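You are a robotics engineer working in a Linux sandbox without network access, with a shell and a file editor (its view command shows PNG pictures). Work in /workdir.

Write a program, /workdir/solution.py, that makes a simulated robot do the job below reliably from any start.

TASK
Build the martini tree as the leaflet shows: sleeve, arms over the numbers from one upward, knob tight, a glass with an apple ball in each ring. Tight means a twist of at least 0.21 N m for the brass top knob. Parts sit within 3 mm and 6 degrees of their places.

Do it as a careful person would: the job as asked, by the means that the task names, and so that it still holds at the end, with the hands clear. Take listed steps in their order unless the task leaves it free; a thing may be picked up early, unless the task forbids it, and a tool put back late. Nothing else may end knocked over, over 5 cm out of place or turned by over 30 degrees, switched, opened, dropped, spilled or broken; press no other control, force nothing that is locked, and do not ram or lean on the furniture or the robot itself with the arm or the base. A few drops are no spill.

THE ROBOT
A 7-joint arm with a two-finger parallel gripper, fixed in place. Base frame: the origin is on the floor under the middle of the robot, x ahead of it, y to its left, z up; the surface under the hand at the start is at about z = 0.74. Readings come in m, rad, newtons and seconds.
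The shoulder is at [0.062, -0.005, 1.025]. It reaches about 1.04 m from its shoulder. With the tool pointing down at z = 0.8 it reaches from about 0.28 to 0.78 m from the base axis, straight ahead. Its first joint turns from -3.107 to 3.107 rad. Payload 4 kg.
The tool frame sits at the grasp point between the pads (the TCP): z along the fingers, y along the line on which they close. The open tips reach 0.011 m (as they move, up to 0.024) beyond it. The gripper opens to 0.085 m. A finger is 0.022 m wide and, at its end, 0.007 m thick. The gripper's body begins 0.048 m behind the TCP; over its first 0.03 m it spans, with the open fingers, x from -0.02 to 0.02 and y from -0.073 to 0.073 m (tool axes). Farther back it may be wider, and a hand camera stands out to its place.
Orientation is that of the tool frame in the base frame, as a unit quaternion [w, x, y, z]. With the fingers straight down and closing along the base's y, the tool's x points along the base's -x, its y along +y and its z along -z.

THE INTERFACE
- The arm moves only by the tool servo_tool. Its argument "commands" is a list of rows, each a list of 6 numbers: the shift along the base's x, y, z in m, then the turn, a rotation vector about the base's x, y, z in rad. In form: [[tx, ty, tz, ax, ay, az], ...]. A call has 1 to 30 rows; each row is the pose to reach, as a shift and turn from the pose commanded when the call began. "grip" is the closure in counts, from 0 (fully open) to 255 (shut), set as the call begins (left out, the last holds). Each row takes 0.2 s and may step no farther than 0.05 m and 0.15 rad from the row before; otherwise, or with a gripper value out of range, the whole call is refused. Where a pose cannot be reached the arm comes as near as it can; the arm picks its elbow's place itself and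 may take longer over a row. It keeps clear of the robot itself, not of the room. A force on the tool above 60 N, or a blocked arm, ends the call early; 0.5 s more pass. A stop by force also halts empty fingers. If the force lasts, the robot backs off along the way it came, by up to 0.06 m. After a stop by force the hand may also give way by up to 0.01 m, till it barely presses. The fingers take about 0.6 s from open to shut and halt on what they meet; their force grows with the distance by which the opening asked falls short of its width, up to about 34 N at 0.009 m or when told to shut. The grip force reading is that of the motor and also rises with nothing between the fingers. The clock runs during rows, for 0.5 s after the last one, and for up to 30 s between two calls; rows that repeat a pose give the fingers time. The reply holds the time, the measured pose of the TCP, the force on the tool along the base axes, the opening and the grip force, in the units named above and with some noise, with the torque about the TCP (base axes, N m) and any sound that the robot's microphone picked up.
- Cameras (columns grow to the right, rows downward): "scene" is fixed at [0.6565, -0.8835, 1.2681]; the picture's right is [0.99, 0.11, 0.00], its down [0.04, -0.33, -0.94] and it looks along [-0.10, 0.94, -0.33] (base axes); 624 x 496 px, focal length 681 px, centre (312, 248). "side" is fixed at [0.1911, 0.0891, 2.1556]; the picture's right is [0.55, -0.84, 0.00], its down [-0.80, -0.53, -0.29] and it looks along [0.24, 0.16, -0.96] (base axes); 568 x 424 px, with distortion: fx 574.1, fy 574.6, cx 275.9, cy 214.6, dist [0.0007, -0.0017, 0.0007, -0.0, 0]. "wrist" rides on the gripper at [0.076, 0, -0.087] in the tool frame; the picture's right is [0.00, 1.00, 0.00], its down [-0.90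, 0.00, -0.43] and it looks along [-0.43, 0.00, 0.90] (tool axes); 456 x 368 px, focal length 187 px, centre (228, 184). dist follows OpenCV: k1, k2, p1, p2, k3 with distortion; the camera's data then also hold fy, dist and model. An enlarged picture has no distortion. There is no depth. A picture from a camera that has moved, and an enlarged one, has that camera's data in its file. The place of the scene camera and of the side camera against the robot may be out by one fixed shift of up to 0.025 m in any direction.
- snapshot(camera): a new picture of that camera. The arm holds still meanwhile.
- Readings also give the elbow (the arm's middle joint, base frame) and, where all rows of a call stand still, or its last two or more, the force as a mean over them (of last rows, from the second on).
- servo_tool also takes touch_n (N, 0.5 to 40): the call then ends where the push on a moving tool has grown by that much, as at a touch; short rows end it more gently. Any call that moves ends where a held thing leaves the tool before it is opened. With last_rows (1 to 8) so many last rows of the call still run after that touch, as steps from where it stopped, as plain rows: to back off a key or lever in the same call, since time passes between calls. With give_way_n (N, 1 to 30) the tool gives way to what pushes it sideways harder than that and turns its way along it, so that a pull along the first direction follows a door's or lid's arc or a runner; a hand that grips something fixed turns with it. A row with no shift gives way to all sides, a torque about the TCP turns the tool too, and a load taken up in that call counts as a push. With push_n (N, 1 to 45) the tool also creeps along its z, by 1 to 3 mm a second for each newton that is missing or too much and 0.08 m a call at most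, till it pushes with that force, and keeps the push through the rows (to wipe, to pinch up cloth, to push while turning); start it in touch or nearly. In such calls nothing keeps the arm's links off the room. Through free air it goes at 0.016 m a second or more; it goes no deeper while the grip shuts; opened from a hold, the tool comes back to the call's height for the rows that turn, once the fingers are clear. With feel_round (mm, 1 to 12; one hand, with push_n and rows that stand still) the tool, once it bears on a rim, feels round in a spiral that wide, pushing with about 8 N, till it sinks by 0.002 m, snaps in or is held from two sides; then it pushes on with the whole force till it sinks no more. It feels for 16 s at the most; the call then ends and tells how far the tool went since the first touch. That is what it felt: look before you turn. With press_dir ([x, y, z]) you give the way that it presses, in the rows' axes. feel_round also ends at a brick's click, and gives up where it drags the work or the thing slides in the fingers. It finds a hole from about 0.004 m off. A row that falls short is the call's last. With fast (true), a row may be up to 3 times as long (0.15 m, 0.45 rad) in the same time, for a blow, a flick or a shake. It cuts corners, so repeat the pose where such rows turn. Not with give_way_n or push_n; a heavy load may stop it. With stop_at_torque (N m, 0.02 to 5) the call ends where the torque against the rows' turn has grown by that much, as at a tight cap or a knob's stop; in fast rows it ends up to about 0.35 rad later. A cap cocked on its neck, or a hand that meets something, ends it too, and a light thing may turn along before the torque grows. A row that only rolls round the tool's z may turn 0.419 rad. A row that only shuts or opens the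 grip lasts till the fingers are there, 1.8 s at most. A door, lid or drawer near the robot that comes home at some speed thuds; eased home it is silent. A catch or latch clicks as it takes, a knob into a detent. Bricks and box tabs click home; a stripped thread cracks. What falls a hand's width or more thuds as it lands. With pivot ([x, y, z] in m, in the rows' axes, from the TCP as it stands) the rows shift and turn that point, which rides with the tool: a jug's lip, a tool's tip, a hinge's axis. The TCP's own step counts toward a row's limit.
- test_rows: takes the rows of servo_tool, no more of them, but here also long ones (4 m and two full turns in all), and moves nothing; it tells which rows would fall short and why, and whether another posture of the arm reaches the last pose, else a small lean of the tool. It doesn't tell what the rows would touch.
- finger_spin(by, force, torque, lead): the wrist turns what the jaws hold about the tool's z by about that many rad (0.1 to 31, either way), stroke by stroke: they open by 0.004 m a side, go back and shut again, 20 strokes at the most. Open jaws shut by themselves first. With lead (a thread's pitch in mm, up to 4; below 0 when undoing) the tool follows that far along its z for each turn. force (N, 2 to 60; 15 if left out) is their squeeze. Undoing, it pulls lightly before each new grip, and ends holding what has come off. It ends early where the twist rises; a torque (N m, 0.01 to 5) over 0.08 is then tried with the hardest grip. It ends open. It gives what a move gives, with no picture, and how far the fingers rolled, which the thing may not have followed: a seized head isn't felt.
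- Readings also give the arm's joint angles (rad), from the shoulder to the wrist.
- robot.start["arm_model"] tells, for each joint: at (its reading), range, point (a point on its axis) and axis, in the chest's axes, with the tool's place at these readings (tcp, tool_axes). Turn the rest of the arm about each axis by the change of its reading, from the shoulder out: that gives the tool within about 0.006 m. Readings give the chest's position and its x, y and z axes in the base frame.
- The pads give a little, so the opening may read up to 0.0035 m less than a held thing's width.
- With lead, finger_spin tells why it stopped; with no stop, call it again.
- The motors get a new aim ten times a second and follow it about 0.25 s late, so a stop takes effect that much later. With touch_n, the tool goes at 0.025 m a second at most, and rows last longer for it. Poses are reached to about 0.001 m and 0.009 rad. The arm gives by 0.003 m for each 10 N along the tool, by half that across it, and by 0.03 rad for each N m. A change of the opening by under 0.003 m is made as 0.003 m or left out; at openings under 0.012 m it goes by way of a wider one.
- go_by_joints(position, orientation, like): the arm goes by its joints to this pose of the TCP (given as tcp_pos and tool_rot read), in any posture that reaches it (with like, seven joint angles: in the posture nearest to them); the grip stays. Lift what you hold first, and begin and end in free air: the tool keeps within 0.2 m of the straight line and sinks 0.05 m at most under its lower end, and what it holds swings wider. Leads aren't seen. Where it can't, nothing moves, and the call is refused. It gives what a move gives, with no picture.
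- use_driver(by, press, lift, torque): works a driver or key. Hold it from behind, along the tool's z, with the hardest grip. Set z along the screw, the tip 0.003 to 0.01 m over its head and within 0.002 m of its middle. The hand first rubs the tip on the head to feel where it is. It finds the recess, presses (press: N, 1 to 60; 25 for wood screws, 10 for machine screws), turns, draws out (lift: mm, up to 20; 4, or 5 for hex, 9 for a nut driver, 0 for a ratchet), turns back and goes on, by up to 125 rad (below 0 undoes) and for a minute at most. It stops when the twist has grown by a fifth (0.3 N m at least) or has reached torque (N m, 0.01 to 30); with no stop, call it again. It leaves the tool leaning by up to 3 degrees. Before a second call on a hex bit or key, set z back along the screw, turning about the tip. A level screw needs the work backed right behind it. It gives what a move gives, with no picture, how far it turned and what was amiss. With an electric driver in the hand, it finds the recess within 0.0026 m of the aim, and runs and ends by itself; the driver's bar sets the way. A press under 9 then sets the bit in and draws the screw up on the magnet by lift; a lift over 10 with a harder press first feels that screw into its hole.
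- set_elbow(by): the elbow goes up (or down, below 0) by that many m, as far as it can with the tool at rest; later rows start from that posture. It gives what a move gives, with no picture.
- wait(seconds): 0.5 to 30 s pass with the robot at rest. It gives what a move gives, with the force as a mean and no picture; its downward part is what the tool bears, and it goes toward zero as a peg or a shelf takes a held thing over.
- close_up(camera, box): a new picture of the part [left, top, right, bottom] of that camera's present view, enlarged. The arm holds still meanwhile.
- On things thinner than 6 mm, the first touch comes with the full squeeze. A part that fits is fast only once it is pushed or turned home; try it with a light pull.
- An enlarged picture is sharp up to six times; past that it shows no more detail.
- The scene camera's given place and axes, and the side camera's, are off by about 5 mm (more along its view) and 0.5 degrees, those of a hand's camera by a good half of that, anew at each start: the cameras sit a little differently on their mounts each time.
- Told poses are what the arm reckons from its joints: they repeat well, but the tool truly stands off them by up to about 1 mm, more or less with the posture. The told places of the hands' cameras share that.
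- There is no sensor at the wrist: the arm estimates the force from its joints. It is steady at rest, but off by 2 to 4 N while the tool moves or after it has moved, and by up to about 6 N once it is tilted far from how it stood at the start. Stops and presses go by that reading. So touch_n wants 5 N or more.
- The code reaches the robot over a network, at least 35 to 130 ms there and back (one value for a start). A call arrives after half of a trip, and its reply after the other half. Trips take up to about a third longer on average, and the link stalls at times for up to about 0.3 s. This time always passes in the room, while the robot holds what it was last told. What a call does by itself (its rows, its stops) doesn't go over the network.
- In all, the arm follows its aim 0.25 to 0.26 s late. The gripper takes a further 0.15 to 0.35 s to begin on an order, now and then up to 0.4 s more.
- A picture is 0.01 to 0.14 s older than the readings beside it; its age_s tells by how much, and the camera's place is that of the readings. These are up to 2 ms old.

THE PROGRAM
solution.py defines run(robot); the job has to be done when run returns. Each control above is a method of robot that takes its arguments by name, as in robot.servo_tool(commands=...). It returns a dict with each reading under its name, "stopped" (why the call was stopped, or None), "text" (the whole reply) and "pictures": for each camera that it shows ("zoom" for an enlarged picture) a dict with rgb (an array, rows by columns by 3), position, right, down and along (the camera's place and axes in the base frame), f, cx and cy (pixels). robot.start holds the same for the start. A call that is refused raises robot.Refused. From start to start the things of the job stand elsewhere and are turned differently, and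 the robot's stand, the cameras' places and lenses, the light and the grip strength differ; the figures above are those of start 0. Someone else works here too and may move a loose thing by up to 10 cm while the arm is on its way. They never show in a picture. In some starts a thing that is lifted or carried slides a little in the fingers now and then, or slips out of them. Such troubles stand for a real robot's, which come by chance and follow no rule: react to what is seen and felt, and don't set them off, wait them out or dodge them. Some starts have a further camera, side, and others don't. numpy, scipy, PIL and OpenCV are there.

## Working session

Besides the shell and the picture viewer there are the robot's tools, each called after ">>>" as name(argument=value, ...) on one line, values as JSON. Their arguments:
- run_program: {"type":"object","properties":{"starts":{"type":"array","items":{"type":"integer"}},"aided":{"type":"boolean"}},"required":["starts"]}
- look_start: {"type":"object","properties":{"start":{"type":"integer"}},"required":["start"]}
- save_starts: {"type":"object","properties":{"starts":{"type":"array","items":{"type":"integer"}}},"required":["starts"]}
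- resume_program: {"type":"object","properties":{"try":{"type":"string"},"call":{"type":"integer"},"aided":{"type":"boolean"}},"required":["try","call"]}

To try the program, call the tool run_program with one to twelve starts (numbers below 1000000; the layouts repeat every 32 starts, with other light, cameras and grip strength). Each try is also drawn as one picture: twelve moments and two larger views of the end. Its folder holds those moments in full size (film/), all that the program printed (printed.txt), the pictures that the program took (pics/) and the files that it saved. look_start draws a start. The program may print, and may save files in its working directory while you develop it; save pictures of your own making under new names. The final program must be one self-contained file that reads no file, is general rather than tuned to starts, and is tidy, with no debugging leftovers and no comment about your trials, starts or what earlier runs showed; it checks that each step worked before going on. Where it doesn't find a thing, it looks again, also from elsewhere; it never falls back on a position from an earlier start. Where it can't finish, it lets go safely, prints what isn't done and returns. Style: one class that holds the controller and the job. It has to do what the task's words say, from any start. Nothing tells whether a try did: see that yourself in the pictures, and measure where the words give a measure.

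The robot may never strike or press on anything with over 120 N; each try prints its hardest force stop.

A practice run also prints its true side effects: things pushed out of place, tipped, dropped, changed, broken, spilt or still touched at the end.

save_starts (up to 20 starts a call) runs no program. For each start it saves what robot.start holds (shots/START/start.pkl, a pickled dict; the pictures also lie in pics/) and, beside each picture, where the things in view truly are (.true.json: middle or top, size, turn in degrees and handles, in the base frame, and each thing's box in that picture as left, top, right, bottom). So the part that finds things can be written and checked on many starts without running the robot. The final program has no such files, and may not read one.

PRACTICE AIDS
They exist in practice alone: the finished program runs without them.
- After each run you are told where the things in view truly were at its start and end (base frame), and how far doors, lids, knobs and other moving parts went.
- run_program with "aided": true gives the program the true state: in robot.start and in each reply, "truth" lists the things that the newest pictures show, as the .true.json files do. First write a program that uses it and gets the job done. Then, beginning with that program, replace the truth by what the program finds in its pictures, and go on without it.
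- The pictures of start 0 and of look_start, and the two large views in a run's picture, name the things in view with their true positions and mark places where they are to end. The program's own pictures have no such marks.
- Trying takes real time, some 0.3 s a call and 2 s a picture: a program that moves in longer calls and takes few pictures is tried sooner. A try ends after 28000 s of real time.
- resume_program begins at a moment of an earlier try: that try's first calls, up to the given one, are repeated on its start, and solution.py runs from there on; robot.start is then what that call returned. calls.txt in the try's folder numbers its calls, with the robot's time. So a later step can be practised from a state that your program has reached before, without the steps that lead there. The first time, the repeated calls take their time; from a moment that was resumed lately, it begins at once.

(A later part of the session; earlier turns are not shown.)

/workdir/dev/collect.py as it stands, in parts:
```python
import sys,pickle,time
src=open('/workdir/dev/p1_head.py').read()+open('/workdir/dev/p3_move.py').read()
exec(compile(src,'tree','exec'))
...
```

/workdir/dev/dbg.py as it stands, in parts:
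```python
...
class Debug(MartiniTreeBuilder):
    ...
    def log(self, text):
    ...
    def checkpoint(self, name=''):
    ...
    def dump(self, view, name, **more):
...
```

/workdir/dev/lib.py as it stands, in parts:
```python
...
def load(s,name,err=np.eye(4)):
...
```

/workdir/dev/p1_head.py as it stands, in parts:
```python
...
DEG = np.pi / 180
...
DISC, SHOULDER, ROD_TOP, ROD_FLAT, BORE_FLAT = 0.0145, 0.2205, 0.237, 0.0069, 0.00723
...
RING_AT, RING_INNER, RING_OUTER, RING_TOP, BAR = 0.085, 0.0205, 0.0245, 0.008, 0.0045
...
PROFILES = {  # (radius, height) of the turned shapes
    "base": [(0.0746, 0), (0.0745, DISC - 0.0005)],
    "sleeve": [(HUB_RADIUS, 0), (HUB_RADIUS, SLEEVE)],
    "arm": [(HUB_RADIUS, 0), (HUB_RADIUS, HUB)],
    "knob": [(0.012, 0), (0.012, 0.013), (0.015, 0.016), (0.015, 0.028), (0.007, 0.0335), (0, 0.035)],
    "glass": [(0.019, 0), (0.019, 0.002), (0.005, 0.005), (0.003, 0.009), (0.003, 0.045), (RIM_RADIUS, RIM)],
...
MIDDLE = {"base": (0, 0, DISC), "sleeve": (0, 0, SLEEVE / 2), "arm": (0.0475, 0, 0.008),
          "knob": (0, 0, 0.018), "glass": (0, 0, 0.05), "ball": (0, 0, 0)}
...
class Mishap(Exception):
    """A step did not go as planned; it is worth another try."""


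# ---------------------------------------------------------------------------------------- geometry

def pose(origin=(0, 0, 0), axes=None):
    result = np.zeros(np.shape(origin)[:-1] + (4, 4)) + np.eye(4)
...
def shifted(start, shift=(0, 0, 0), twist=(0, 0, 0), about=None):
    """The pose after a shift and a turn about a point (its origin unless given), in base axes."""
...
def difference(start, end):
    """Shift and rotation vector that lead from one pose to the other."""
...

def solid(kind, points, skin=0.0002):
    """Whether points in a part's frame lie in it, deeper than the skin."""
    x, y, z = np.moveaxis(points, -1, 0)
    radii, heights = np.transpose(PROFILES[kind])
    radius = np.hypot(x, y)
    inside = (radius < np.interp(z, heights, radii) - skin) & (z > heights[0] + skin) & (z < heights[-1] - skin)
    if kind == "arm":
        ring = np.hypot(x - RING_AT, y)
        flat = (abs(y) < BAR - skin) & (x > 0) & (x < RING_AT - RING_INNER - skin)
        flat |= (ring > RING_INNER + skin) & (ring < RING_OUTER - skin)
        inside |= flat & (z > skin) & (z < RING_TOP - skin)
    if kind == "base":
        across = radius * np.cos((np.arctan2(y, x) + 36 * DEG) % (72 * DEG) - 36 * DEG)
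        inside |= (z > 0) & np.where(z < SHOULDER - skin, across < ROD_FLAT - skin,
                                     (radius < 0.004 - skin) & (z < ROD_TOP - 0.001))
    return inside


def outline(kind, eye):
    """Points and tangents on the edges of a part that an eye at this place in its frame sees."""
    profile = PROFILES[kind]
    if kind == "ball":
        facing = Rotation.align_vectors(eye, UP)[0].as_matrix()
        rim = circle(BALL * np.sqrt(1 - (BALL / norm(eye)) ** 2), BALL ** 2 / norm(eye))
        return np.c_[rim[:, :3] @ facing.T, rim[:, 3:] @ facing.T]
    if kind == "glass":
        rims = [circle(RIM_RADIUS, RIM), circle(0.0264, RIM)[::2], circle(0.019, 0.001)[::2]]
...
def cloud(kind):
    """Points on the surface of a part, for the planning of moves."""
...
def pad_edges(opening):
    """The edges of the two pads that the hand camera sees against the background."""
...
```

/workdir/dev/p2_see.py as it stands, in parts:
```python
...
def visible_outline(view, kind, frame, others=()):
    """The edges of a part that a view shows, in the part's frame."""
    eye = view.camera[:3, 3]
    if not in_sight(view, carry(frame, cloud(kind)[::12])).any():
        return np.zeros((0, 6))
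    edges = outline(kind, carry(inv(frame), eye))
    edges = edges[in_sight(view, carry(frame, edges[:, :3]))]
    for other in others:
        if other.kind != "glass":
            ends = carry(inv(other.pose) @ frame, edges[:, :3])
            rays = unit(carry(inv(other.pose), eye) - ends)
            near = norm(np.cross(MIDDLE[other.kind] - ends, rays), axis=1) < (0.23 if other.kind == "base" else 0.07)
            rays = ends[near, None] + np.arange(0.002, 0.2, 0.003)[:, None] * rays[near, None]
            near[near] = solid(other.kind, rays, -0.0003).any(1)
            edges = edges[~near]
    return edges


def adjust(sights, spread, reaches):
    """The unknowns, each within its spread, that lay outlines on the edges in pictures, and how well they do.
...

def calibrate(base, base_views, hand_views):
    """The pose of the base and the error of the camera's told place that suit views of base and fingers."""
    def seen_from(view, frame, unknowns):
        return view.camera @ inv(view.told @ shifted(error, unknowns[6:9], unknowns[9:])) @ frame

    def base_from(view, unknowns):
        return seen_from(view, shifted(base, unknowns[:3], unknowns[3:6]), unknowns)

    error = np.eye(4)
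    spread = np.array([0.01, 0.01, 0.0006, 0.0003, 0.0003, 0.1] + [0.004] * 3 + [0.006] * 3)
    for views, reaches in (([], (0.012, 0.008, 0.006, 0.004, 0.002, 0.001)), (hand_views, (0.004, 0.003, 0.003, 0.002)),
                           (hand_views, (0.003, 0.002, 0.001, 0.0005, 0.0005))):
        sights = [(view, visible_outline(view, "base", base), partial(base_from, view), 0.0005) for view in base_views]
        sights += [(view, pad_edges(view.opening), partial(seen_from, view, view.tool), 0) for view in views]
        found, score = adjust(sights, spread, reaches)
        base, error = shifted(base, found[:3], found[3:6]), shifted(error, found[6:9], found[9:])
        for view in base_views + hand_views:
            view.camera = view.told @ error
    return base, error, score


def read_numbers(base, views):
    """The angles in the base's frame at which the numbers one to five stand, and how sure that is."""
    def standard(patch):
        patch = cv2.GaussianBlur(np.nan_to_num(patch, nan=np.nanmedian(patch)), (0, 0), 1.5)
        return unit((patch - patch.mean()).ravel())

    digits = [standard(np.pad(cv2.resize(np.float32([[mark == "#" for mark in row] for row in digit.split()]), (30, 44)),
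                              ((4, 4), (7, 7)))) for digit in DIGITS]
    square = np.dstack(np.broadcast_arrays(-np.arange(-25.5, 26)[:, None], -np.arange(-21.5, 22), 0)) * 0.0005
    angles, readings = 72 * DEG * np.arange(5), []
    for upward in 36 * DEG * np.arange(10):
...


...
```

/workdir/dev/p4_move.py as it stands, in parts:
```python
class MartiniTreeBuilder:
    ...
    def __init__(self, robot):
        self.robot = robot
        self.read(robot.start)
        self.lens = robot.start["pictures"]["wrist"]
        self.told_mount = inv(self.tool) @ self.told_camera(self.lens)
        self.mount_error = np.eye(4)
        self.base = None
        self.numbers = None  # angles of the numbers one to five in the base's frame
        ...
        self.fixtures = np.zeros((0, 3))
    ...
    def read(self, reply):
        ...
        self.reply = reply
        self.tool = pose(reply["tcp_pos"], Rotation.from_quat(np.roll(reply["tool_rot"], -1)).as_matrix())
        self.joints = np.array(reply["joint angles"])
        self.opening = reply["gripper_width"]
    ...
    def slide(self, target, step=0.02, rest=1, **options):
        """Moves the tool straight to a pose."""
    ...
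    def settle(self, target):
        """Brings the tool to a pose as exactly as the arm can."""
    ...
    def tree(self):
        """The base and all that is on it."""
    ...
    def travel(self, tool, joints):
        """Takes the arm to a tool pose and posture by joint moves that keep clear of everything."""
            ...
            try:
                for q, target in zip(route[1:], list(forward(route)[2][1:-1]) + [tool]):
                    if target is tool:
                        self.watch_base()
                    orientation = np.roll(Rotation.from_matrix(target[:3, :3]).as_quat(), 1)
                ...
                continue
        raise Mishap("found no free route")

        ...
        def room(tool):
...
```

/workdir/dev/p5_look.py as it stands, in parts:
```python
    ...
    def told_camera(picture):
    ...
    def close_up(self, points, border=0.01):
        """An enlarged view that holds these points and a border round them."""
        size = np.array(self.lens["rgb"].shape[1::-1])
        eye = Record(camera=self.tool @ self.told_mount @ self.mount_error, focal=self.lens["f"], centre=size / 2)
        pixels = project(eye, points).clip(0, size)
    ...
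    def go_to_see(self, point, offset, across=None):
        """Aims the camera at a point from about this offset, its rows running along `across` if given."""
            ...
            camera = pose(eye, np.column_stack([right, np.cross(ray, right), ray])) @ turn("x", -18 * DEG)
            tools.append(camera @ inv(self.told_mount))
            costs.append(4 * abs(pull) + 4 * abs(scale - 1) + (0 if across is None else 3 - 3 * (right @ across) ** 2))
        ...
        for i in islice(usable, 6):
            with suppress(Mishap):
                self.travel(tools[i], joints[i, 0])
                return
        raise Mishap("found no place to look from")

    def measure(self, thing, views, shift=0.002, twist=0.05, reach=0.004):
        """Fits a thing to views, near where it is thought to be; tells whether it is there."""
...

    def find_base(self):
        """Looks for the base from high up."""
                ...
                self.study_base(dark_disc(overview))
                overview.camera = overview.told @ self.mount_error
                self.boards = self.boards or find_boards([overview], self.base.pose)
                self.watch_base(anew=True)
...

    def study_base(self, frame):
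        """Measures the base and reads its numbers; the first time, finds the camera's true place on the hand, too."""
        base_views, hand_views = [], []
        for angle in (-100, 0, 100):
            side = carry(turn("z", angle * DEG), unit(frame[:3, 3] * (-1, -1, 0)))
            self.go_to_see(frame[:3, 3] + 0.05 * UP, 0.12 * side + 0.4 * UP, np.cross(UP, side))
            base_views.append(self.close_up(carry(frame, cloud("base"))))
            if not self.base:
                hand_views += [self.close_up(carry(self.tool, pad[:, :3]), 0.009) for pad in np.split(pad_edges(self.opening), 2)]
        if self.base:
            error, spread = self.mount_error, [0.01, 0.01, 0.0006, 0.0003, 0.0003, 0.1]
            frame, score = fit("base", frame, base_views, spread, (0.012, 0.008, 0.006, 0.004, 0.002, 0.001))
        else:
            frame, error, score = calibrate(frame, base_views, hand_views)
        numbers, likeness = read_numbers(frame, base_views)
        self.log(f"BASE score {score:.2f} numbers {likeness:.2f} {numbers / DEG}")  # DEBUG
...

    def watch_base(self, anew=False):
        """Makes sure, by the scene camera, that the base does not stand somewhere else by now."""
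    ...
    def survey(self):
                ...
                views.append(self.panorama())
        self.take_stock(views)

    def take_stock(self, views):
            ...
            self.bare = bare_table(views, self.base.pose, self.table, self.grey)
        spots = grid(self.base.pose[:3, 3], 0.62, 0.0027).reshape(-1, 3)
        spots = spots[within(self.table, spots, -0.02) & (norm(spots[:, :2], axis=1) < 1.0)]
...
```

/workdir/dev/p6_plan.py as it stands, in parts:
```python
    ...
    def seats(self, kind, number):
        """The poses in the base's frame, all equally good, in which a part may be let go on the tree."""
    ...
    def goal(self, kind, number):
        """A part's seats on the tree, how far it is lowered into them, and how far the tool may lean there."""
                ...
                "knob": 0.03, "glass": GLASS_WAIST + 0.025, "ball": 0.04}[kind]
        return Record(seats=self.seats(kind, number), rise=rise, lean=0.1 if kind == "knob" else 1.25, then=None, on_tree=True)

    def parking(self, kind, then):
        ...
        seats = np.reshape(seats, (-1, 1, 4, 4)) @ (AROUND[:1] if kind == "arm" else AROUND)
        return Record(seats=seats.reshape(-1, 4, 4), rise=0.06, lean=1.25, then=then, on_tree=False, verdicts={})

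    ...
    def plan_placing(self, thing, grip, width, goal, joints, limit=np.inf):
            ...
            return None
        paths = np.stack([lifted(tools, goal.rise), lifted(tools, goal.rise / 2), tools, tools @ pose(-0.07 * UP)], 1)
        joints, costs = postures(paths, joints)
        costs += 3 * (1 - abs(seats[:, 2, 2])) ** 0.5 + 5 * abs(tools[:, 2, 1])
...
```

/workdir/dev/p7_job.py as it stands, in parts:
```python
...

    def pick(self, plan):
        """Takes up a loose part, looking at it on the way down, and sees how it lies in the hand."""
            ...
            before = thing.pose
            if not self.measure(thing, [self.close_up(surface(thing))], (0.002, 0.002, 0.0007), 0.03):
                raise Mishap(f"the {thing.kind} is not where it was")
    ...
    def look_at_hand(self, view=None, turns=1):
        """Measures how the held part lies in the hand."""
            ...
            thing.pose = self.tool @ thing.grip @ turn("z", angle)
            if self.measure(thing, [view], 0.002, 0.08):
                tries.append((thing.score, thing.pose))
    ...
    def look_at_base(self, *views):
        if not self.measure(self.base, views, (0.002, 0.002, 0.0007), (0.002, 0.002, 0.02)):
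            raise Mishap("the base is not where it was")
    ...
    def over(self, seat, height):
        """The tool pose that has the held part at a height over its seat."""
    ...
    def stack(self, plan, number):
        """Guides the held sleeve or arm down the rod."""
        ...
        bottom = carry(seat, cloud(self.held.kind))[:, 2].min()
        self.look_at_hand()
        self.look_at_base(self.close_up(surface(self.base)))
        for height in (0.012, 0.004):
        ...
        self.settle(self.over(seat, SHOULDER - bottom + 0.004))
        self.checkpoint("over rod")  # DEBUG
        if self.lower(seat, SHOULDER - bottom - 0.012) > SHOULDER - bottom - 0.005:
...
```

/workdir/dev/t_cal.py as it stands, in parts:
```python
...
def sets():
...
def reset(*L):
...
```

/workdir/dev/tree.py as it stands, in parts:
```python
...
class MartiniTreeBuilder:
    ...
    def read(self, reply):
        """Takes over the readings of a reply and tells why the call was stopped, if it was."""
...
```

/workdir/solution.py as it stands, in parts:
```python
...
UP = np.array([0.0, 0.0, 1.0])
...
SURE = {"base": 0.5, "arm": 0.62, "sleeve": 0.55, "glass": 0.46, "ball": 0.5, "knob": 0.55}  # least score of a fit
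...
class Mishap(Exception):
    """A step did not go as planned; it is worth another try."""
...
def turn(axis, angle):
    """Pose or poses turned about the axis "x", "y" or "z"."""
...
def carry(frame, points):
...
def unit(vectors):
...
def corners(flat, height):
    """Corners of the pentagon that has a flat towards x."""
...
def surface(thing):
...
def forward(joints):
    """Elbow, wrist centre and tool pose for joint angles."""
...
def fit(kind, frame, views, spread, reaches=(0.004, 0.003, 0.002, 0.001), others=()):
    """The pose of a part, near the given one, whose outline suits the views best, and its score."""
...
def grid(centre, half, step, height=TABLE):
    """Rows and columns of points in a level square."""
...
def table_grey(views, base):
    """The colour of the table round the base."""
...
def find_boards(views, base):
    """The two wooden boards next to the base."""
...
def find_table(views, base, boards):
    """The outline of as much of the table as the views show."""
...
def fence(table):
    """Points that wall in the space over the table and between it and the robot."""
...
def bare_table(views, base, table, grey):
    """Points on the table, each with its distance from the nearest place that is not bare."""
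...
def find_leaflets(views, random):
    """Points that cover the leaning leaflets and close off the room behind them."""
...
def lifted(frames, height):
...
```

View /workdir/dev/t.png

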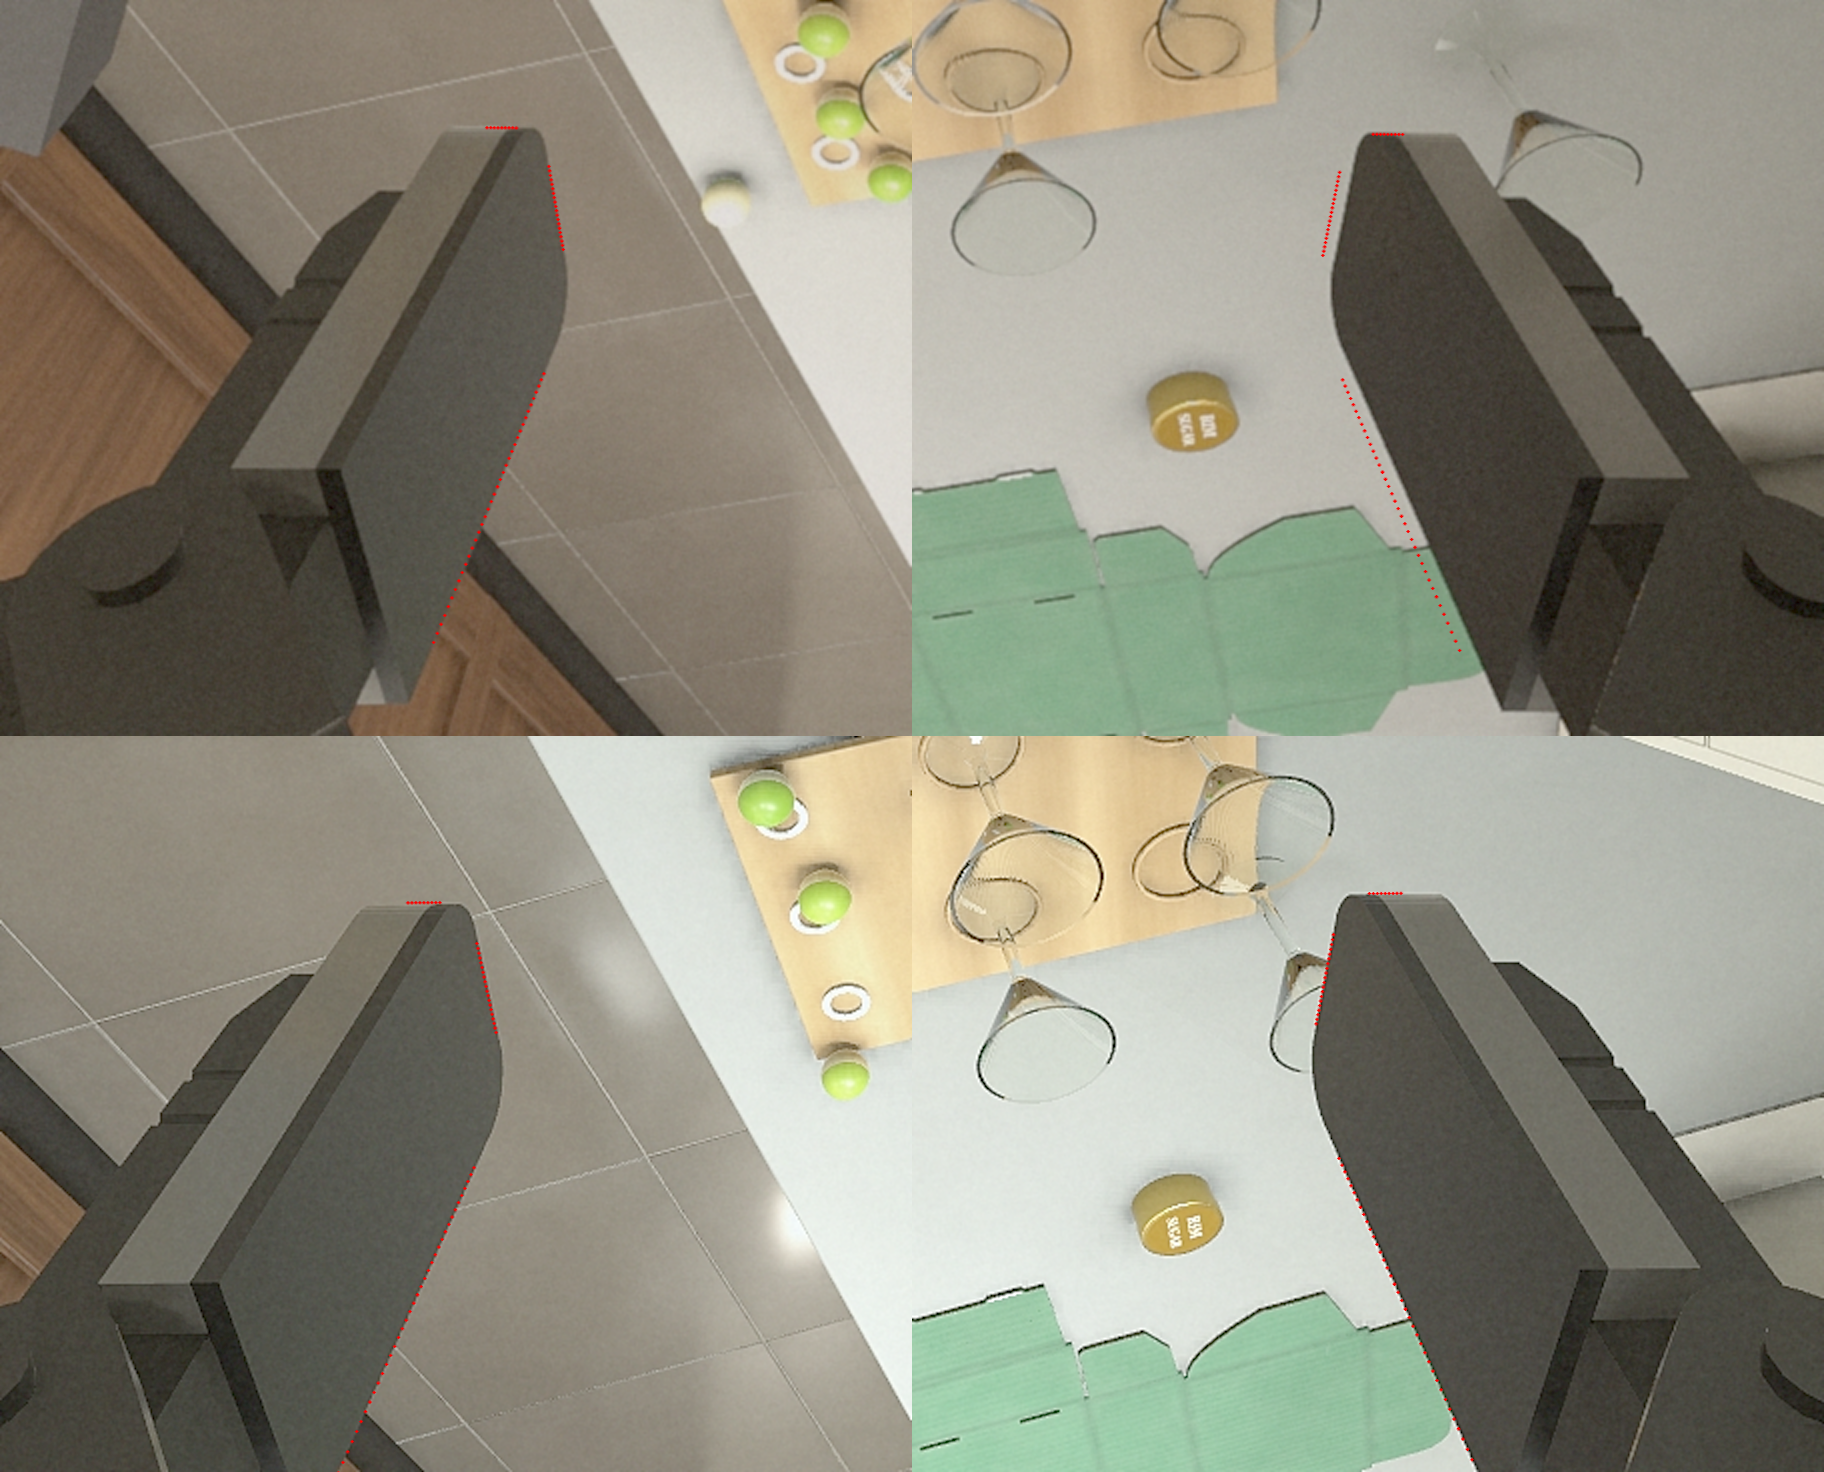

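```bash
cd /workdir/dev; cat > ed.py <<'E'
def sub(f,a,b):
    s=open(f).read(); assert s.count(a)==1,(f,a,s.count(a)); open(f,'w').write(s.replace(a,b))
def cut(f,a,b,new):
    s=open(f).read(); assert s.count(a)==1,(f,a,s.count(a)); i=s.index(a); j=s.index(b,i+1) if b else len(s); open(f,'w').write(s[:i]+new+s[j:])
E
python - <<'E'
from ed import *
sub('p1_head.py','''    """A step did not go as planned; it is worth another try."""
''','''    """A step did not go as planned; it is worth another try."""


class NoWay(Mishap):
    """The arm cannot get to a pose; another pose may do."""
''')
cut('p1_head.py','def solid(','def outline(','''def solid(kind, points, skin=0.0002):
    """Whether points in a part's frame lie in it, deeper than the skin."""
    x, y, z = np.moveaxis(points, -1, 0)
    radii, heights = np.transpose(PROFILES[kind])
    radius = np.hypot(x, y)
    across = radius * np.cos((np.arctan2(y, x) + 36 * DEG) % (72 * DEG) - 36 * DEG)
    inside = (radius < np.interp(z, heights, radii) - skin) & (z > heights[0] + skin) & (z < heights[-1] - skin)
    if kind in ("sleeve", "arm") and skin < 0.001:
        inside &= across > BORE_FLAT + skin / 4
    if kind == "arm":
        ring = np.hypot(x - RING_AT, y)
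        flat = (abs(y) < BAR - skin) & (x > 0.012) & (x < RING_AT - RING_INNER - skin)
        flat |= (ring > RING_INNER + skin) & (ring < RING_OUTER - skin)
        inside |= flat & (z > skin) & (z < RING_TOP - skin)
    if kind == "base":
        inside |= (z > 0) & np.where(z < SHOULDER - skin, across < ROD_FLAT - skin,
                                     (radius < 0.004 - skin) & (z < ROD_TOP - 0.001))
    return inside


''')
sub('p2_see.py','''            near = norm(np.cross(MIDDLE[other.kind] - ends, rays), axis=1) < (0.23 if other.kind == "base" else 0.07)
            rays = ends[near, None] + np.arange(0.002, 0.2, 0.003)[:, None] * rays[near, None]
            near[near] = solid(other.kind, rays, -0.0003).any(1)
''','''            size, towards = norm(cloud(other.kind) - MIDDLE[other.kind], axis=1).max(), MIDDLE[other.kind] - ends
            near = norm(np.cross(towards, rays), axis=1) < size
            steps = ((towards * rays).sum(1)[near, None] + np.arange(-size, size, 0.003)).clip(0.002)
            near[near] = solid(other.kind, ends[near, None] + steps[..., None] * rays[near, None], -0.0003).any(1)
''')
cut('p2_see.py','def calibrate(','def read_numbers(','''def calibrate(base, views):
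    """The pose of the base and the error of the camera's told place that suit the views best, and the score."""
    def seen_from(view, unknowns):
        camera = view.told @ shifted(error, unknowns[6:9], unknowns[9:])
        return view.camera @ inv(camera) @ shifted(base, unknowns[:3], unknowns[3:6])

    error = np.eye(4)
    spread = np.array([0.01, 0.01, 0.0006, 0.0003, 0.0003, 0.1] + [0.004] * 3 + [0.006] * 3)
    for reaches in ((0.012, 0.008, 0.006, 0.004, 0.003, 0.002), (0.003, 0.002, 0.001, 0.0005)):
        sights = [(view, visible_outline(view, "base", base), partial(seen_from, view), 0.0005) for view in views]
        found, score = adjust(sights, spread, reaches)
        base, error = shifted(base, found[:3], found[3:6]), shifted(error, found[6:9], found[9:])
        for view in views:
            view.camera = view.told @ error
    return base, error, score


def finger_offset(views):
    """Where the views show the fingers, as a shift from the told tool frame."""
    fits = []
    for start in 0.0015 * np.array(list(product((-1, 0, 1), (-1, 0, 1), (0,)))):
        sights = [(view, pad_edges(view.opening), lambda shift, view=view: view.tool @ pose(start + shift), 0) for view in views]
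        shift, score = adjust(sights, np.full(3, 0.002), (0.002, 0.0015, 0.001, 0.001, 0.0005, 0.0005))
        fits.append((score, start + shift))
    return max(fits, key=lambda found: found[0])[1]


''')
E
cat > t_cal2.py <<'E'
exec(open('t_cal.py').read().split("if __name__")[-2] if 0 else open('t_cal.py').read().rsplit("if __name__",1)[0])
np.set_printoptions(precision=1)
for name,base,C,F,S in sets():
    reset(C,F,S); b0,e0,s0=calibrate(base,C); b,e,sc=calibrate(b0,S)
    for v in F: v.camera=v.told@e
    print(name,difference(np.eye(4),e0)*1000,f'{s0:.2f}',difference(np.eye(4),e)*1000,f'{sc:.2f}',(b-b0)[:3,3]*1000,[finger_offset(F[i:i+2])*1000 for i in range(0,len(F),2)],flush=True)
E
python t_cal2.py
```

```text
011_start5 [-1.7 -4.1 -0.8 -2.8 -4.  -3.3] 0.86 [-1.9 -2.8 -1.2  0.  -2.7 -6.4] 0.89 [-0.5 -0.5  0.1] [array([ 1.1,  1.1, -0.2]), array([ 1.1,  1.1, -0.3]), array([ 1.1,  1.1, -0.3])]
011_start0 [ 0.9 -3.   6.9 -0.7  5.3  3.6] 0.90 [ 1.5 -2.6  6.8  0.8  2.5  7.2] 0.91 [-0.1  0.3 -0.2] [array([-1. ,  1.1,  0.6]), array([-1. ,  1.1,  0.6]), array([-1. ,  1.1,  0.7])]
011_start20 [-0.4  2.2 -4.5 -0.8 -0.1  5.6] 0.88 [-0.2  2.4 -5.  -0.  -0.4  5.1] 0.90 [ 0.3 -0.4 -0.8] [array([ 0.8, -1.6,  0.4]), array([ 0.8, -1.6,  0.4]), array([ 0.8, -1.6,  0.5])]
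3 [-2.8  0.4  2.4 -0.6  3.1  0. ] 0.92 [-2.2  0.1  0.9 -2.3  3.  -0.7] 0.93 [ 0.4 -0.1 -0. ] [array([ 1.4,  1.9, -0.6]), array([ 1.4,  1.9, -0.6]), array([ 1.2,  1.9, -0.4])]
20 [-0.9  2.7 -5.5 -1.2  1.7  3.8] 0.91 [-0.9  3.1 -6.4 -0.5 -0.   4.1] 0.93 [-0.2 -0.2 -0.3] [array([ 1.4, -1. , -1.6]), array([ 1.4, -1.1, -1.8]), array([ 1.5, -1.1, -2. ])]
12 [ 0.9  0.3  2.5  0.6 -1.6 -2.5] 0.89 [ 1.3  0.3  2.   1.1 -3.3 -0.5] 0.90 [-0.  -0.1 -0.3] [array([ 0.8, -0.5, -0.9]), array([ 1. , -0.5, -1.2]), array([ 0.8, -0.5, -0.7])]
9 [ 1.9  3.1 -2.7 -1.  -1.3 -2.2] 0.92 [ 2.   3.1 -3.2 -0.9 -1.4 -2.7] 0.92 [ 0.4 -0.  -0.4] [array([-0.9,  1.2,  1.3]), array([-0.9,  0.8,  1.3]), array([-0.5,  0.9,  0.5])]
25 [ 3.7 -0.5  3.1 -2.6  0.8  0.7] 0.86 [ 4.3 -0.2  3.  -1.3 -0.8  2.9] 0.92 [-0.2  0.1 -0.9] [array([-0.4,  1.9, -0.2]), array([-0.1,  1.9, -0.9]), array([-0.3,  1.9, -0.5])]
27 [ 0.2  4.9  2.9  1.5 -4.8  4.3] 0.88 [ 0.6  4.9  2.5  2.2 -4.   1.6] 0.93 [ 0.1 -0.3 -0.4] [array([ 0.1,  2. , -0.5]), array([ 0.1,  2.1, -0.5]), array([ 0.1,  2.1, -0.7])]
17 [ 2.3 -3.1 -1.7 -0.4  2.9  1.4] 0.88 [ 2.3 -2.4 -2.3  1.4  2.6  2.1] 0.92 [-0.2  0.3 -0.7] [array([-1.2, -0.9,  0.6]), array([-1. , -0.9,  0.3]), array([-1. , -0.9,  0.2])]
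5 [-1.6 -3.6 -1.1 -2.6 -4.2 -3.5] 0.87 [-1.6 -3.  -1.7 -0.5 -2.9 -6.2] 0.91 [-0.5 -0.2 -0.4] [array([ 0.9,  1.6, -1.2]), array([ 0.7,  1.6, -0.6]), array([ 0.8,  1.6, -1. ])]
0 [ 0.7 -2.9  6.9 -0.7  5.8  3.5] 0.91 [ 1.5 -2.7  6.9  0.6  2.6  7.1] 0.92 [ 0.1  0.5 -0.2] [array([-1.6,  0.3,  1.2]), array([-1.3,  0.3,  0.8]), array([-1.6,  0.3,  1.2])]
14 [-0.4 -0.7  4.2 -1.5  1.3  1.3] 0.90 [ 0.9 -0.7  4.1 -0.4 -2.3  2.2] 0.93 [ 0.1  0.3 -0.7] [array([ 0.3,  2.1, -0.2]), array([ 0.4,  2.1, -0.2]), array([ 1. ,  2.1, -1.1])]
24 [-0.1 -1.8  2.4 -4.9 -5.9 -1.4] 0.91 [ 0.3 -1.4  1.9 -3.2 -7.3 -0.9] 0.93 [-0.1  0.  -0.6] [array([-0.2,  1.2, -0.2]), array([ 0.4,  1.4, -1. ]), array([ 0.1,  1.4, -0.4])]
```

```bash
cd /workdir/dev; python - <<'E'
from ed import *
sub('p4_move.py','''        self.robot = robot
        self.read(robot.start)
''','''        self.robot = robot
        self.tool_error = np.eye(4)  # where the fingers are in the told tool frame
        self.read(robot.start)
''')
sub('p4_move.py','''Rotation.from_quat(np.roll(reply["tool_rot"], -1)).as_matrix())
''','''Rotation.from_quat(np.roll(reply["tool_rot"], -1)).as_matrix()) @ self.tool_error
''')
sub('p4_move.py','''        self.told_mount = inv(self.tool) @ self.told_camera(self.lens)
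        self.mount_error = np.eye(4)
''','''        self.mount = inv(self.tool) @ self.told_camera(self.lens)  # the hand camera in the tool frame
        self.mount_error = np.eye(4)  # its true pose in its told frame
''')
sub('p4_move.py','raise Mishap("found no free route")','raise NoWay("found no free route")')
sub('p4_move.py','''list(forward(route)[2][1:-1]) + [tool]):
                    if target is tool:
''','''list(forward(route)[2][1:-1]) + [tool @ inv(self.tool_error)]):
                    if q is route[-1]:
''')
sub('p5_look.py','self.tool @ self.told_mount @ self.mount_error','self.tool @ self.mount')
sub('p5_look.py','camera @ inv(self.told_mount)','camera @ inv(self.mount)')
sub('p5_look.py','''            with suppress(Mishap):
                self.travel(tools[i], joints[i, 0])
                return
        raise Mishap("found no place to look from")''','''            with suppress(NoWay):
                self.travel(tools[i], joints[i, 0])
                return
        raise NoWay("found no place to look from")''')
cut('p5_look.py','    def measure(','    def find_base(','''    def measure(self, thing, views, shift=0.002, tilt=0.03, yaw=0.05, reach=0.004):
        """Fits a thing to views, near where it is thought to be; tells whether it is there."""
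        others = [other for other in self.tree() + self.loose + [self.held] if other and other is not thing]
        shift = np.broadcast_to(shift, 3)
        frame, _ = fit(thing.kind, thing.pose, views, [*shift, 0.001, 0.001, yaw], np.geomspace(reach, 0.001, 4), others)
        frame, thing.score = fit(thing.kind, frame, views, [*shift, tilt, tilt, yaw], (0.0012, 0.001, 0.001), others)
        if thing.score > 0.8 * SURE[thing.kind]:
            thing.pose, thing.seat = frame, inv(self.base.pose) @ frame
        return thing.score > 0.8 * SURE[thing.kind]

''')
cut('p5_look.py','    def study_base(','    def watch_base(','''    def study_base(self, frame):
        """Measures the base from three sides and reads its numbers."""
        views = []
        for angle in (-100, 0, 100):
            side = carry(turn("z", angle * DEG), unit(frame[:3, 3] * (-1, -1, 0)))
            self.go_to_see(frame[:3, 3] + 0.05 * UP, 0.12 * side + 0.4 * UP, np.cross(UP, side))
            views.append(self.close_up(carry(frame, cloud("base"))))
        frame, _, score = calibrate(frame, views)
        numbers, likeness = read_numbers(frame, views)
        self.log(f"BASE score {score:.2f} numbers {likeness:.2f} {numbers / DEG}")  # DEBUG
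        if min(score / SURE["base"], likeness / 0.6) < (0.6 if self.mounted else 1):
            raise Mishap("that is not the base")
        self.base, self.numbers = Record(kind="base", pose=frame @ turn("z", numbers[0])), numbers - numbers[0]

''')
sub('p5_look.py','''                overview.camera = overview.told @ self.mount_error
''','')
sub('p5_look.py','''            with suppress(Mishap):
                aside, out''','''            with suppress(NoWay):
                aside, out''')
cut('p5_look.py','''        self.take_stock(views)
''','''        spots = grid(''','''        if len(views) < 3:
            raise Mishap("saw too little of the table")
        if self.table is None:
            self.get_bearings(views)
        self.take_stock(views)

    def get_bearings(self, views):
        """Finds the true places of the camera and of the fingers on the hand, and the fixed things in the room."""
        self.base.pose, self.mount_error, _ = calibrate(self.base.pose, views)
        fingers = [self.close_up(carry(self.tool, pad[:, :3]), 0.009) for pad in np.split(pad_edges(self.opening), 2)]
        self.tool_error = pose(finger_offset(fingers))
        self.read(self.reply)
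        self.mount = inv(self.tool) @ fingers[0].camera
        self.log(f'CALIBRATED {difference(np.eye(4), self.mount_error) * 1000} fingers {self.tool_error[:3, 3] * 1000} base {self.base.pose[:3, 3] * 1000}')  # DEBUG
        self.grey, self.boards = table_grey(views, self.base.pose), find_boards(views, self.base.pose)
        self.table = find_table(views, self.base.pose, self.boards)
        self.fixtures = np.vstack(find_leaflets(views, self.random) + [fence(self.table)])
        self.bare = bare_table(views, self.base.pose, self.table, self.grey)

    def take_stock(self, views):
''')
cut('dbg.py','    def study_base(','    def pick(','')
sub('p6_plan.py','''        paths = np.stack([lifted(tools, goal.rise), lifted(tools, goal.rise / 2), tools, tools @ pose(-0.07 * UP)], 1)
''','''        lookout = pose(goal.rise * UP - goal.aside * unit(tools[:, :3, 0] * (1, 1, 0))) @ tools
        paths = np.stack([lookout, lifted(tools, goal.rise), lifted(tools, goal.rise / 2), tools, tools @ pose(-0.07 * UP)], 1)
''')
sub('p6_plan.py','''        return Record(seats=self.seats(kind, number), rise=rise, lean=0.1 if kind == "knob" else 1.25, then=None, on_tree=True)
''','''        return Record(seats=self.seats(kind, number), rise=rise, aside=0.04 * (kind in ("sleeve", "arm", "knob")),
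                      lean=0.1 if kind == "knob" else 1.25, then=None, on_tree=True)
''')
sub('p6_plan.py','rise=0.06, lean','rise=0.06, aside=0, lean')
sub('p7_job.py','(0.002, 0.002, 0.0007), 0.03)','(0.002, 0.002, 0.001), 0.02)')
sub('p7_job.py','[view], 0.002, 0.08)','[view], 0.002, 0.03, 0.08)')
sub('p7_job.py','(0.002, 0.002, 0.0007), (0.002, 0.002, 0.02))','(0.002, 0.002, 0.0007), 0.002, 0.02)')
cut('p7_job.py','''        self.look_at_hand()
        self.look_at_base(''','''        self.checkpoint("over rod")''','''        self.look_at_base(self.close_up(surface(self.base)), self.close_up(carry(self.base.pose, corners(0.02, SHOULDER))))
        self.look_at_hand()
        self.checkpoint("lookout")  # DEBUG
        self.slide(self.over(seat, plan.goal.rise))
        self.look_at_hand()
        self.settle(self.over(seat, SHOULDER - bottom + 0.004))
        self.look_at_hand()
''')
E
python make.py "until=arm 2"; cd ..; python -c "
exec(open('solution.py').read())"
```

```text
(no output)
```

>>> run_program(starts=[5,20])

```text
start 5: the program ran to its end; ended at 91 s after 85 calls; force stops 0; side effects: none; picture: runs/012_start5/film.png
truly, at the start (base frame, m): martini tree base middle [0.37, 0.397, 0.858], turned 172.0 degrees; long brass sleeve middle [0.172, 0.467, 0.783], turned -69.0 degrees; brass tree arm middle [0.038, 0.507, 0.762], turned 123.0 degrees; tasting glass middle [0.582, 0.292, 0.79], turned -48.0 degrees; apple ball middle [0.519, 0.135, 0.759], turned 96.0 degrees; brass tree arm middle [0.09, 0.541, 0.762], turned 123.0 degrees; tasting glass middle [0.519, 0.234, 0.79], turned -48.0 degrees; apple ball middle [0.458, 0.085, 0.759], turned -49.0 degrees; brass tree arm middle [0.142, 0.575, 0.762],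 turned 123.0 degrees; tasting glass middle [0.456, 0.177, 0.79], turned -48.0 degrees; apple ball middle [0.495, 0.061, 0.759], turned -20.0 degrees; brass tree arm middle [0.194, 0.609, 0.762], turned 123.0 degrees; tasting glass middle [0.756, 0.284, 0.782], turned 144.0 degrees; apple ball middle [0.44, 0.002, 0.751], turned 30.0 degrees; brass tree arm middle [0.245, 0.643, 0.762], turned 123.0 degrees; tasting glass middle [0.58, 0.168, 0.79], turned -48.0 degrees
truly, at the end (base frame, m): martini tree base middle [0.37, 0.397, 0.858], turned 172.0 degrees; long brass sleeve middle [0.172, 0.467, 0.783], turned -69.0 degrees; brass tree arm middle [0.038, 0.507, 0.762], turned 123.0 degrees; tasting glass middle [0.582, 0.292, 0.79], turned -48.0 degrees; apple ball middle [0.519, 0.135, 0.759], turned 96.0 degrees; brass tree arm middle [0.09, 0.541, 0.762], turned 123.0 degrees; tasting glass middle [0.519, 0.234, 0.79], turned -48.0 degrees; apple ball middle [0.458, 0.085, 0.759], turned -49.0 degrees; brass tree arm middle [0.142, 0.575, 0.762], turned 123.0 degrees; tasting glass middle [0.456, 0.177, 0.79], turned -48.0 degrees; apple ball middle [0.495, 0.061, 0.759], turned -20.0 degrees; brass tree arm middle [0.194, 0.609, 0.762], turned 123.0 degrees; tasting glass middle [0.756, 0.284, 0.782], turned 144.0 degrees; apple ball middle [0.44, 0.002, 0.751], turned 30.0 degrees; brass tree arm middle [0.245, 0.643, 0.762], turned 123.0 degrees; tasting glass middle [0.58, 0.168, 0.79], turned -48.0 degrees
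te(super().steps()):
                           ~~~~~~~~~^^^^^^^^^^^^^^^^^
  File "solution.py", line 1463, in steps
    yield f"{kind} {number + 1}", partial(self.mount, kind, number)
                                  ~~~~~~~^^^^^^^^^^^^^^^^^^^^^^^^^^
TypeError: the first argument must be callable

real 107 cpu 34 calls 85

start 20: the program ran to its end; ended at 91 s after 86 calls; force stops 0; side effects: none; picture: runs/012_start20/film.png
truly, at the start (base frame, m): martini tree base middle [0.319, 0.493, 0.858], turned 180.0 degrees; long brass sleeve middle [0.13, 0.641, 0.783], turned -94.0 degrees; brass tree arm middle [-0.026, 0.621, 0.762], turned 136.0 degrees; tasting glass middle [0.515, 0.436, 0.79], turned -47.0 degrees; apple ball middle [0.369, 0.259, 0.759], turned 49.0 degrees; brass tree arm middle [0.017, 0.666, 0.762], turned 136.0 degrees; tasting glass middle [0.453, 0.378, 0.79], turned -47.0 degrees; apple ball middle [0.452, 0.218, 0.759], turned 146.0 degrees; brass tree arm middle [0.059, 0.711, 0.762], turned 136.0 degrees; tasting glass middle [0.391, 0.32, 0.79], turned -47.0 degrees; apple ball middle [0.406, 0.173, 0.759], turned 143.0 degrees; brass tree arm middle [0.102, 0.756, 0.762], turned 136.0 degrees; tasting glass middle [0.67, 0.413, 0.763], turned 40.0 degrees; apple ball middle [0.424, 0.292, 0.759], turned 156.0 degrees; brass tree arm middle [0.183, 0.872, 0.759], turned 67.0 degrees; tasting glass middle [0.514, 0.313, 0.79], turned -47.0 degrees
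truly, at the end (base frame, m): martini tree base middle [0.319, 0.493, 0.858], turned 180.0 degrees; long brass sleeve middle [0.13, 0.641, 0.783], turned -94.0 degrees; brass tree arm middle [-0.026, 0.621, 0.762], turned 136.0 degrees; tasting glass middle [0.515, 0.436, 0.79], turned -47.0 degrees; apple ball middle [0.369, 0.259, 0.759], turned 49.0 degrees; brass tree arm middle [0.017, 0.666, 0.762], turned 136.0 degrees; tasting glass middle [0.453, 0.378, 0.79], turned -47.0 degrees; apple ball middle [0.452, 0.218, 0.759], turned 146.0 degrees; brass tree arm middle [0.059, 0.711, 0.762], turned 136.0 degrees; tasting glass middle [0.391, 0.32, 0.79], turned -47.0 degrees; apple ball middle [0.406, 0.173, 0.759], turned 143.0 degrees; brass tree arm middle [0.102, 0.756, 0.762], turned 136.0 degrees; tasting glass middle [0.67, 0.413, 0.763], turned 40.0 degrees; apple ball middle [0.424, 0.292, 0.759], turned 156.0 degrees; brass tree arm middle [0.183, 0.872, 0.759], turned 67.0 degrees; tasting glass middle [0.514, 0.313, 0.79], turned -47.0 degrees
te(super().steps()):
                           ~~~~~~~~~^^^^^^^^^^^^^^^^^
  File "solution.py", line 1463, in steps
    yield f"{kind} {number + 1}", partial(self.mount, kind, number)
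                                  ~~~~~~~^^^^^^^^^^^^^^^^^^^^^^^^^^
TypeError: the first argument must be callable

real 108 cpu 36 calls 86
```

```bash
cd /workdir/dev; sed -i 's/self\.mount = /self.eye_in_hand = /; s/self\.tool @ self\.mount,/self.tool @ self.eye_in_hand,/; s/inv(self\.mount))/inv(self.eye_in_hand))/' p4_move.py p5_look.py; grep -n "self.mount\b" p*.py; cd ..; grep -h "CALIB\|STOCK\|CHECK" runs/012*/log.txt; python - <<'E'
import pickle
for f in ('runs/012_start5/ck85.pkl','runs/012_start20/ck86.pkl'):
    d=pickle.load(open(f,'rb')); d['eye_in_hand']=d.pop('mount'); pickle.dump(d,open(f,'wb'))
E
python dev/make.py "until=arm 2" resume=runs/012_start20/ck86.pkl
```

```text
p7_job.py:118:                yield f"{kind} {number + 1}", partial(self.mount, kind, number)
  17   31.4 CHECKPOINT ck17 the base real 23 cpu 2
  86   89.7 CALIBRATED [-0.2  2.3 -4.8 -0.2 -0.3  5.1] fingers [-1.5  0.6  0.7] base [319.2 491.6 739. ]
  86   89.7 STOCK a0.90[-27. 620. 755.]<0 a0.90[ 16. 665. 755.]<0 a0.88[102. 755. 755.]<0 a0.83[182. 871. 751.]<4 a0.82[ 59. 710. 755.]<0 s0.89[130. 640. 782.]<0 g0.77[453. 376. 798.]<0 g0.76[514. 311. 798.]<0 g0.73[390. 318. 798.]<0 g0.72[515. 435. 798.]<0 g0.55[676. 416. 763.]<84 b0.84[501. 241. 758.]<1 b0.83[406. 171. 758.]<0 b0.83[452. 216. 758.]<2 b0.81[368. 257. 758.]<1 k0.86[ 72. 578. 764.]<0
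  86   89.7 CHECKPOINT ck86 the survey real 108 cpu 36
  18   33.2 CHECKPOINT ck18 the base real 25 cpu 2
  85   89.5 CALIBRATED [-2.  -2.9 -0.9  0.  -2.7 -6.1] fingers [-0.7 -1.2 -0.5] base [368.1 397.9 740. ]
  85   89.5 STOCK a0.87[ 37. 507. 757.]<0 a0.82[192. 610. 757.]<0 a0.82[140. 576. 757.]<0 a0.79[244. 644. 757.]<0 a0.78[ 88. 542. 757.]<0 s0.82[171. 467. 784.]<0 g0.73[581. 292. 799.]<1 g0.69[518. 235. 798.]<0 g0.68[578. 168. 798.]<0 g0.65[455. 178. 798.]<0 g0.58[755. 285. 790.]<0 b0.75[456.  86. 759.]<0 b0.74[493.  61. 759.]<0 b0.72[429. 125. 759.]<1 b0.70[438.   2. 751.]<0 b0.65[517. 136. 759.]<1 k0.71[125. 450. 767.]<0
  85   89.5 CHECKPOINT ck85 the survey real 107 cpu 34
```

>>> resume_program(try="012_start20", call=86)

```text
start 20: the program ran to its end; ended at 206 s after 74 calls; force stops 0; side effects: mt sleeve is still touched; picture: runs/013_start20/film.png
truly, at the start (base frame, m): martini tree base middle [0.319, 0.493, 0.858], turned 180.0 degrees; long brass sleeve middle [0.13, 0.641, 0.783], turned -94.0 degrees; brass tree arm middle [-0.026, 0.621, 0.762], turned 136.0 degrees; tasting glass middle [0.515, 0.436, 0.79], turned -47.0 degrees; apple ball middle [0.369, 0.259, 0.759], turned 49.0 degrees; brass tree arm middle [0.017, 0.666, 0.762], turned 136.0 degrees; tasting glass middle [0.453, 0.378, 0.79], turned -47.0 degrees; apple ball middle [0.452, 0.218, 0.759], turned 146.0 degrees; brass tree arm middle [0.059, 0.711, 0.762], turned 136.0 degrees; tasting glass middle [0.391, 0.32, 0.79], turned -47.0 degrees; apple ball middle [0.406, 0.173, 0.759], turned 143.0 degrees; brass tree arm middle [0.102, 0.756, 0.762], turned 136.0 degrees; tasting glass middle [0.67, 0.413, 0.763], turned 40.0 degrees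; apple ball middle [0.424, 0.292, 0.759], turned 156.0 degrees; brass tree arm middle [0.183, 0.872, 0.759], turned 67.0 degrees; tasting glass middle [0.514, 0.313, 0.79], turned -47.0 degrees
truly, at the end (base frame, m): martini tree base middle [0.319, 0.493, 0.858], turned 180.0 degrees; long brass sleeve middle [0.348, 0.463, 1.032], turned -126.0 degrees; brass tree arm middle [-0.026, 0.621, 0.762], turned 136.0 degrees; tasting glass middle [0.515, 0.436, 0.79], turned -47.0 degrees; apple ball middle [0.369, 0.259, 0.759], turned 49.0 degrees; brass tree arm middle [0.017, 0.666, 0.762], turned 136.0 degrees; tasting glass middle [0.453, 0.378, 0.79], turned -47.0 degrees; apple ball middle [0.452, 0.218, 0.759], turned 146.0 degrees; brass tree arm middle [0.059, 0.711, 0.762], turned 136.0 degrees; tasting glass middle [0.391, 0.32, 0.79], turned -47.0 degrees; apple ball middle [0.406, 0.173, 0.759], turned 143.0 degrees; brass tree arm middle [0.102, 0.756, 0.762], turned 136.0 degrees; tasting glass middle [0.67, 0.413, 0.763], turned 40.0 degrees; apple ball middle [0.424, 0.292, 0.759], turned 156.0 degrees; brass tree arm middle [0.183, 0.872, 0.759], turned 67.0 degrees; tasting glass middle [0.514, 0.313, 0.79], turned -47.0 degrees
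sleeve 1: the base is not where it was
sleeve 1: the base is not where it was
sleeve 1: the base is not where it was
real 98 cpu 6 calls 160
```

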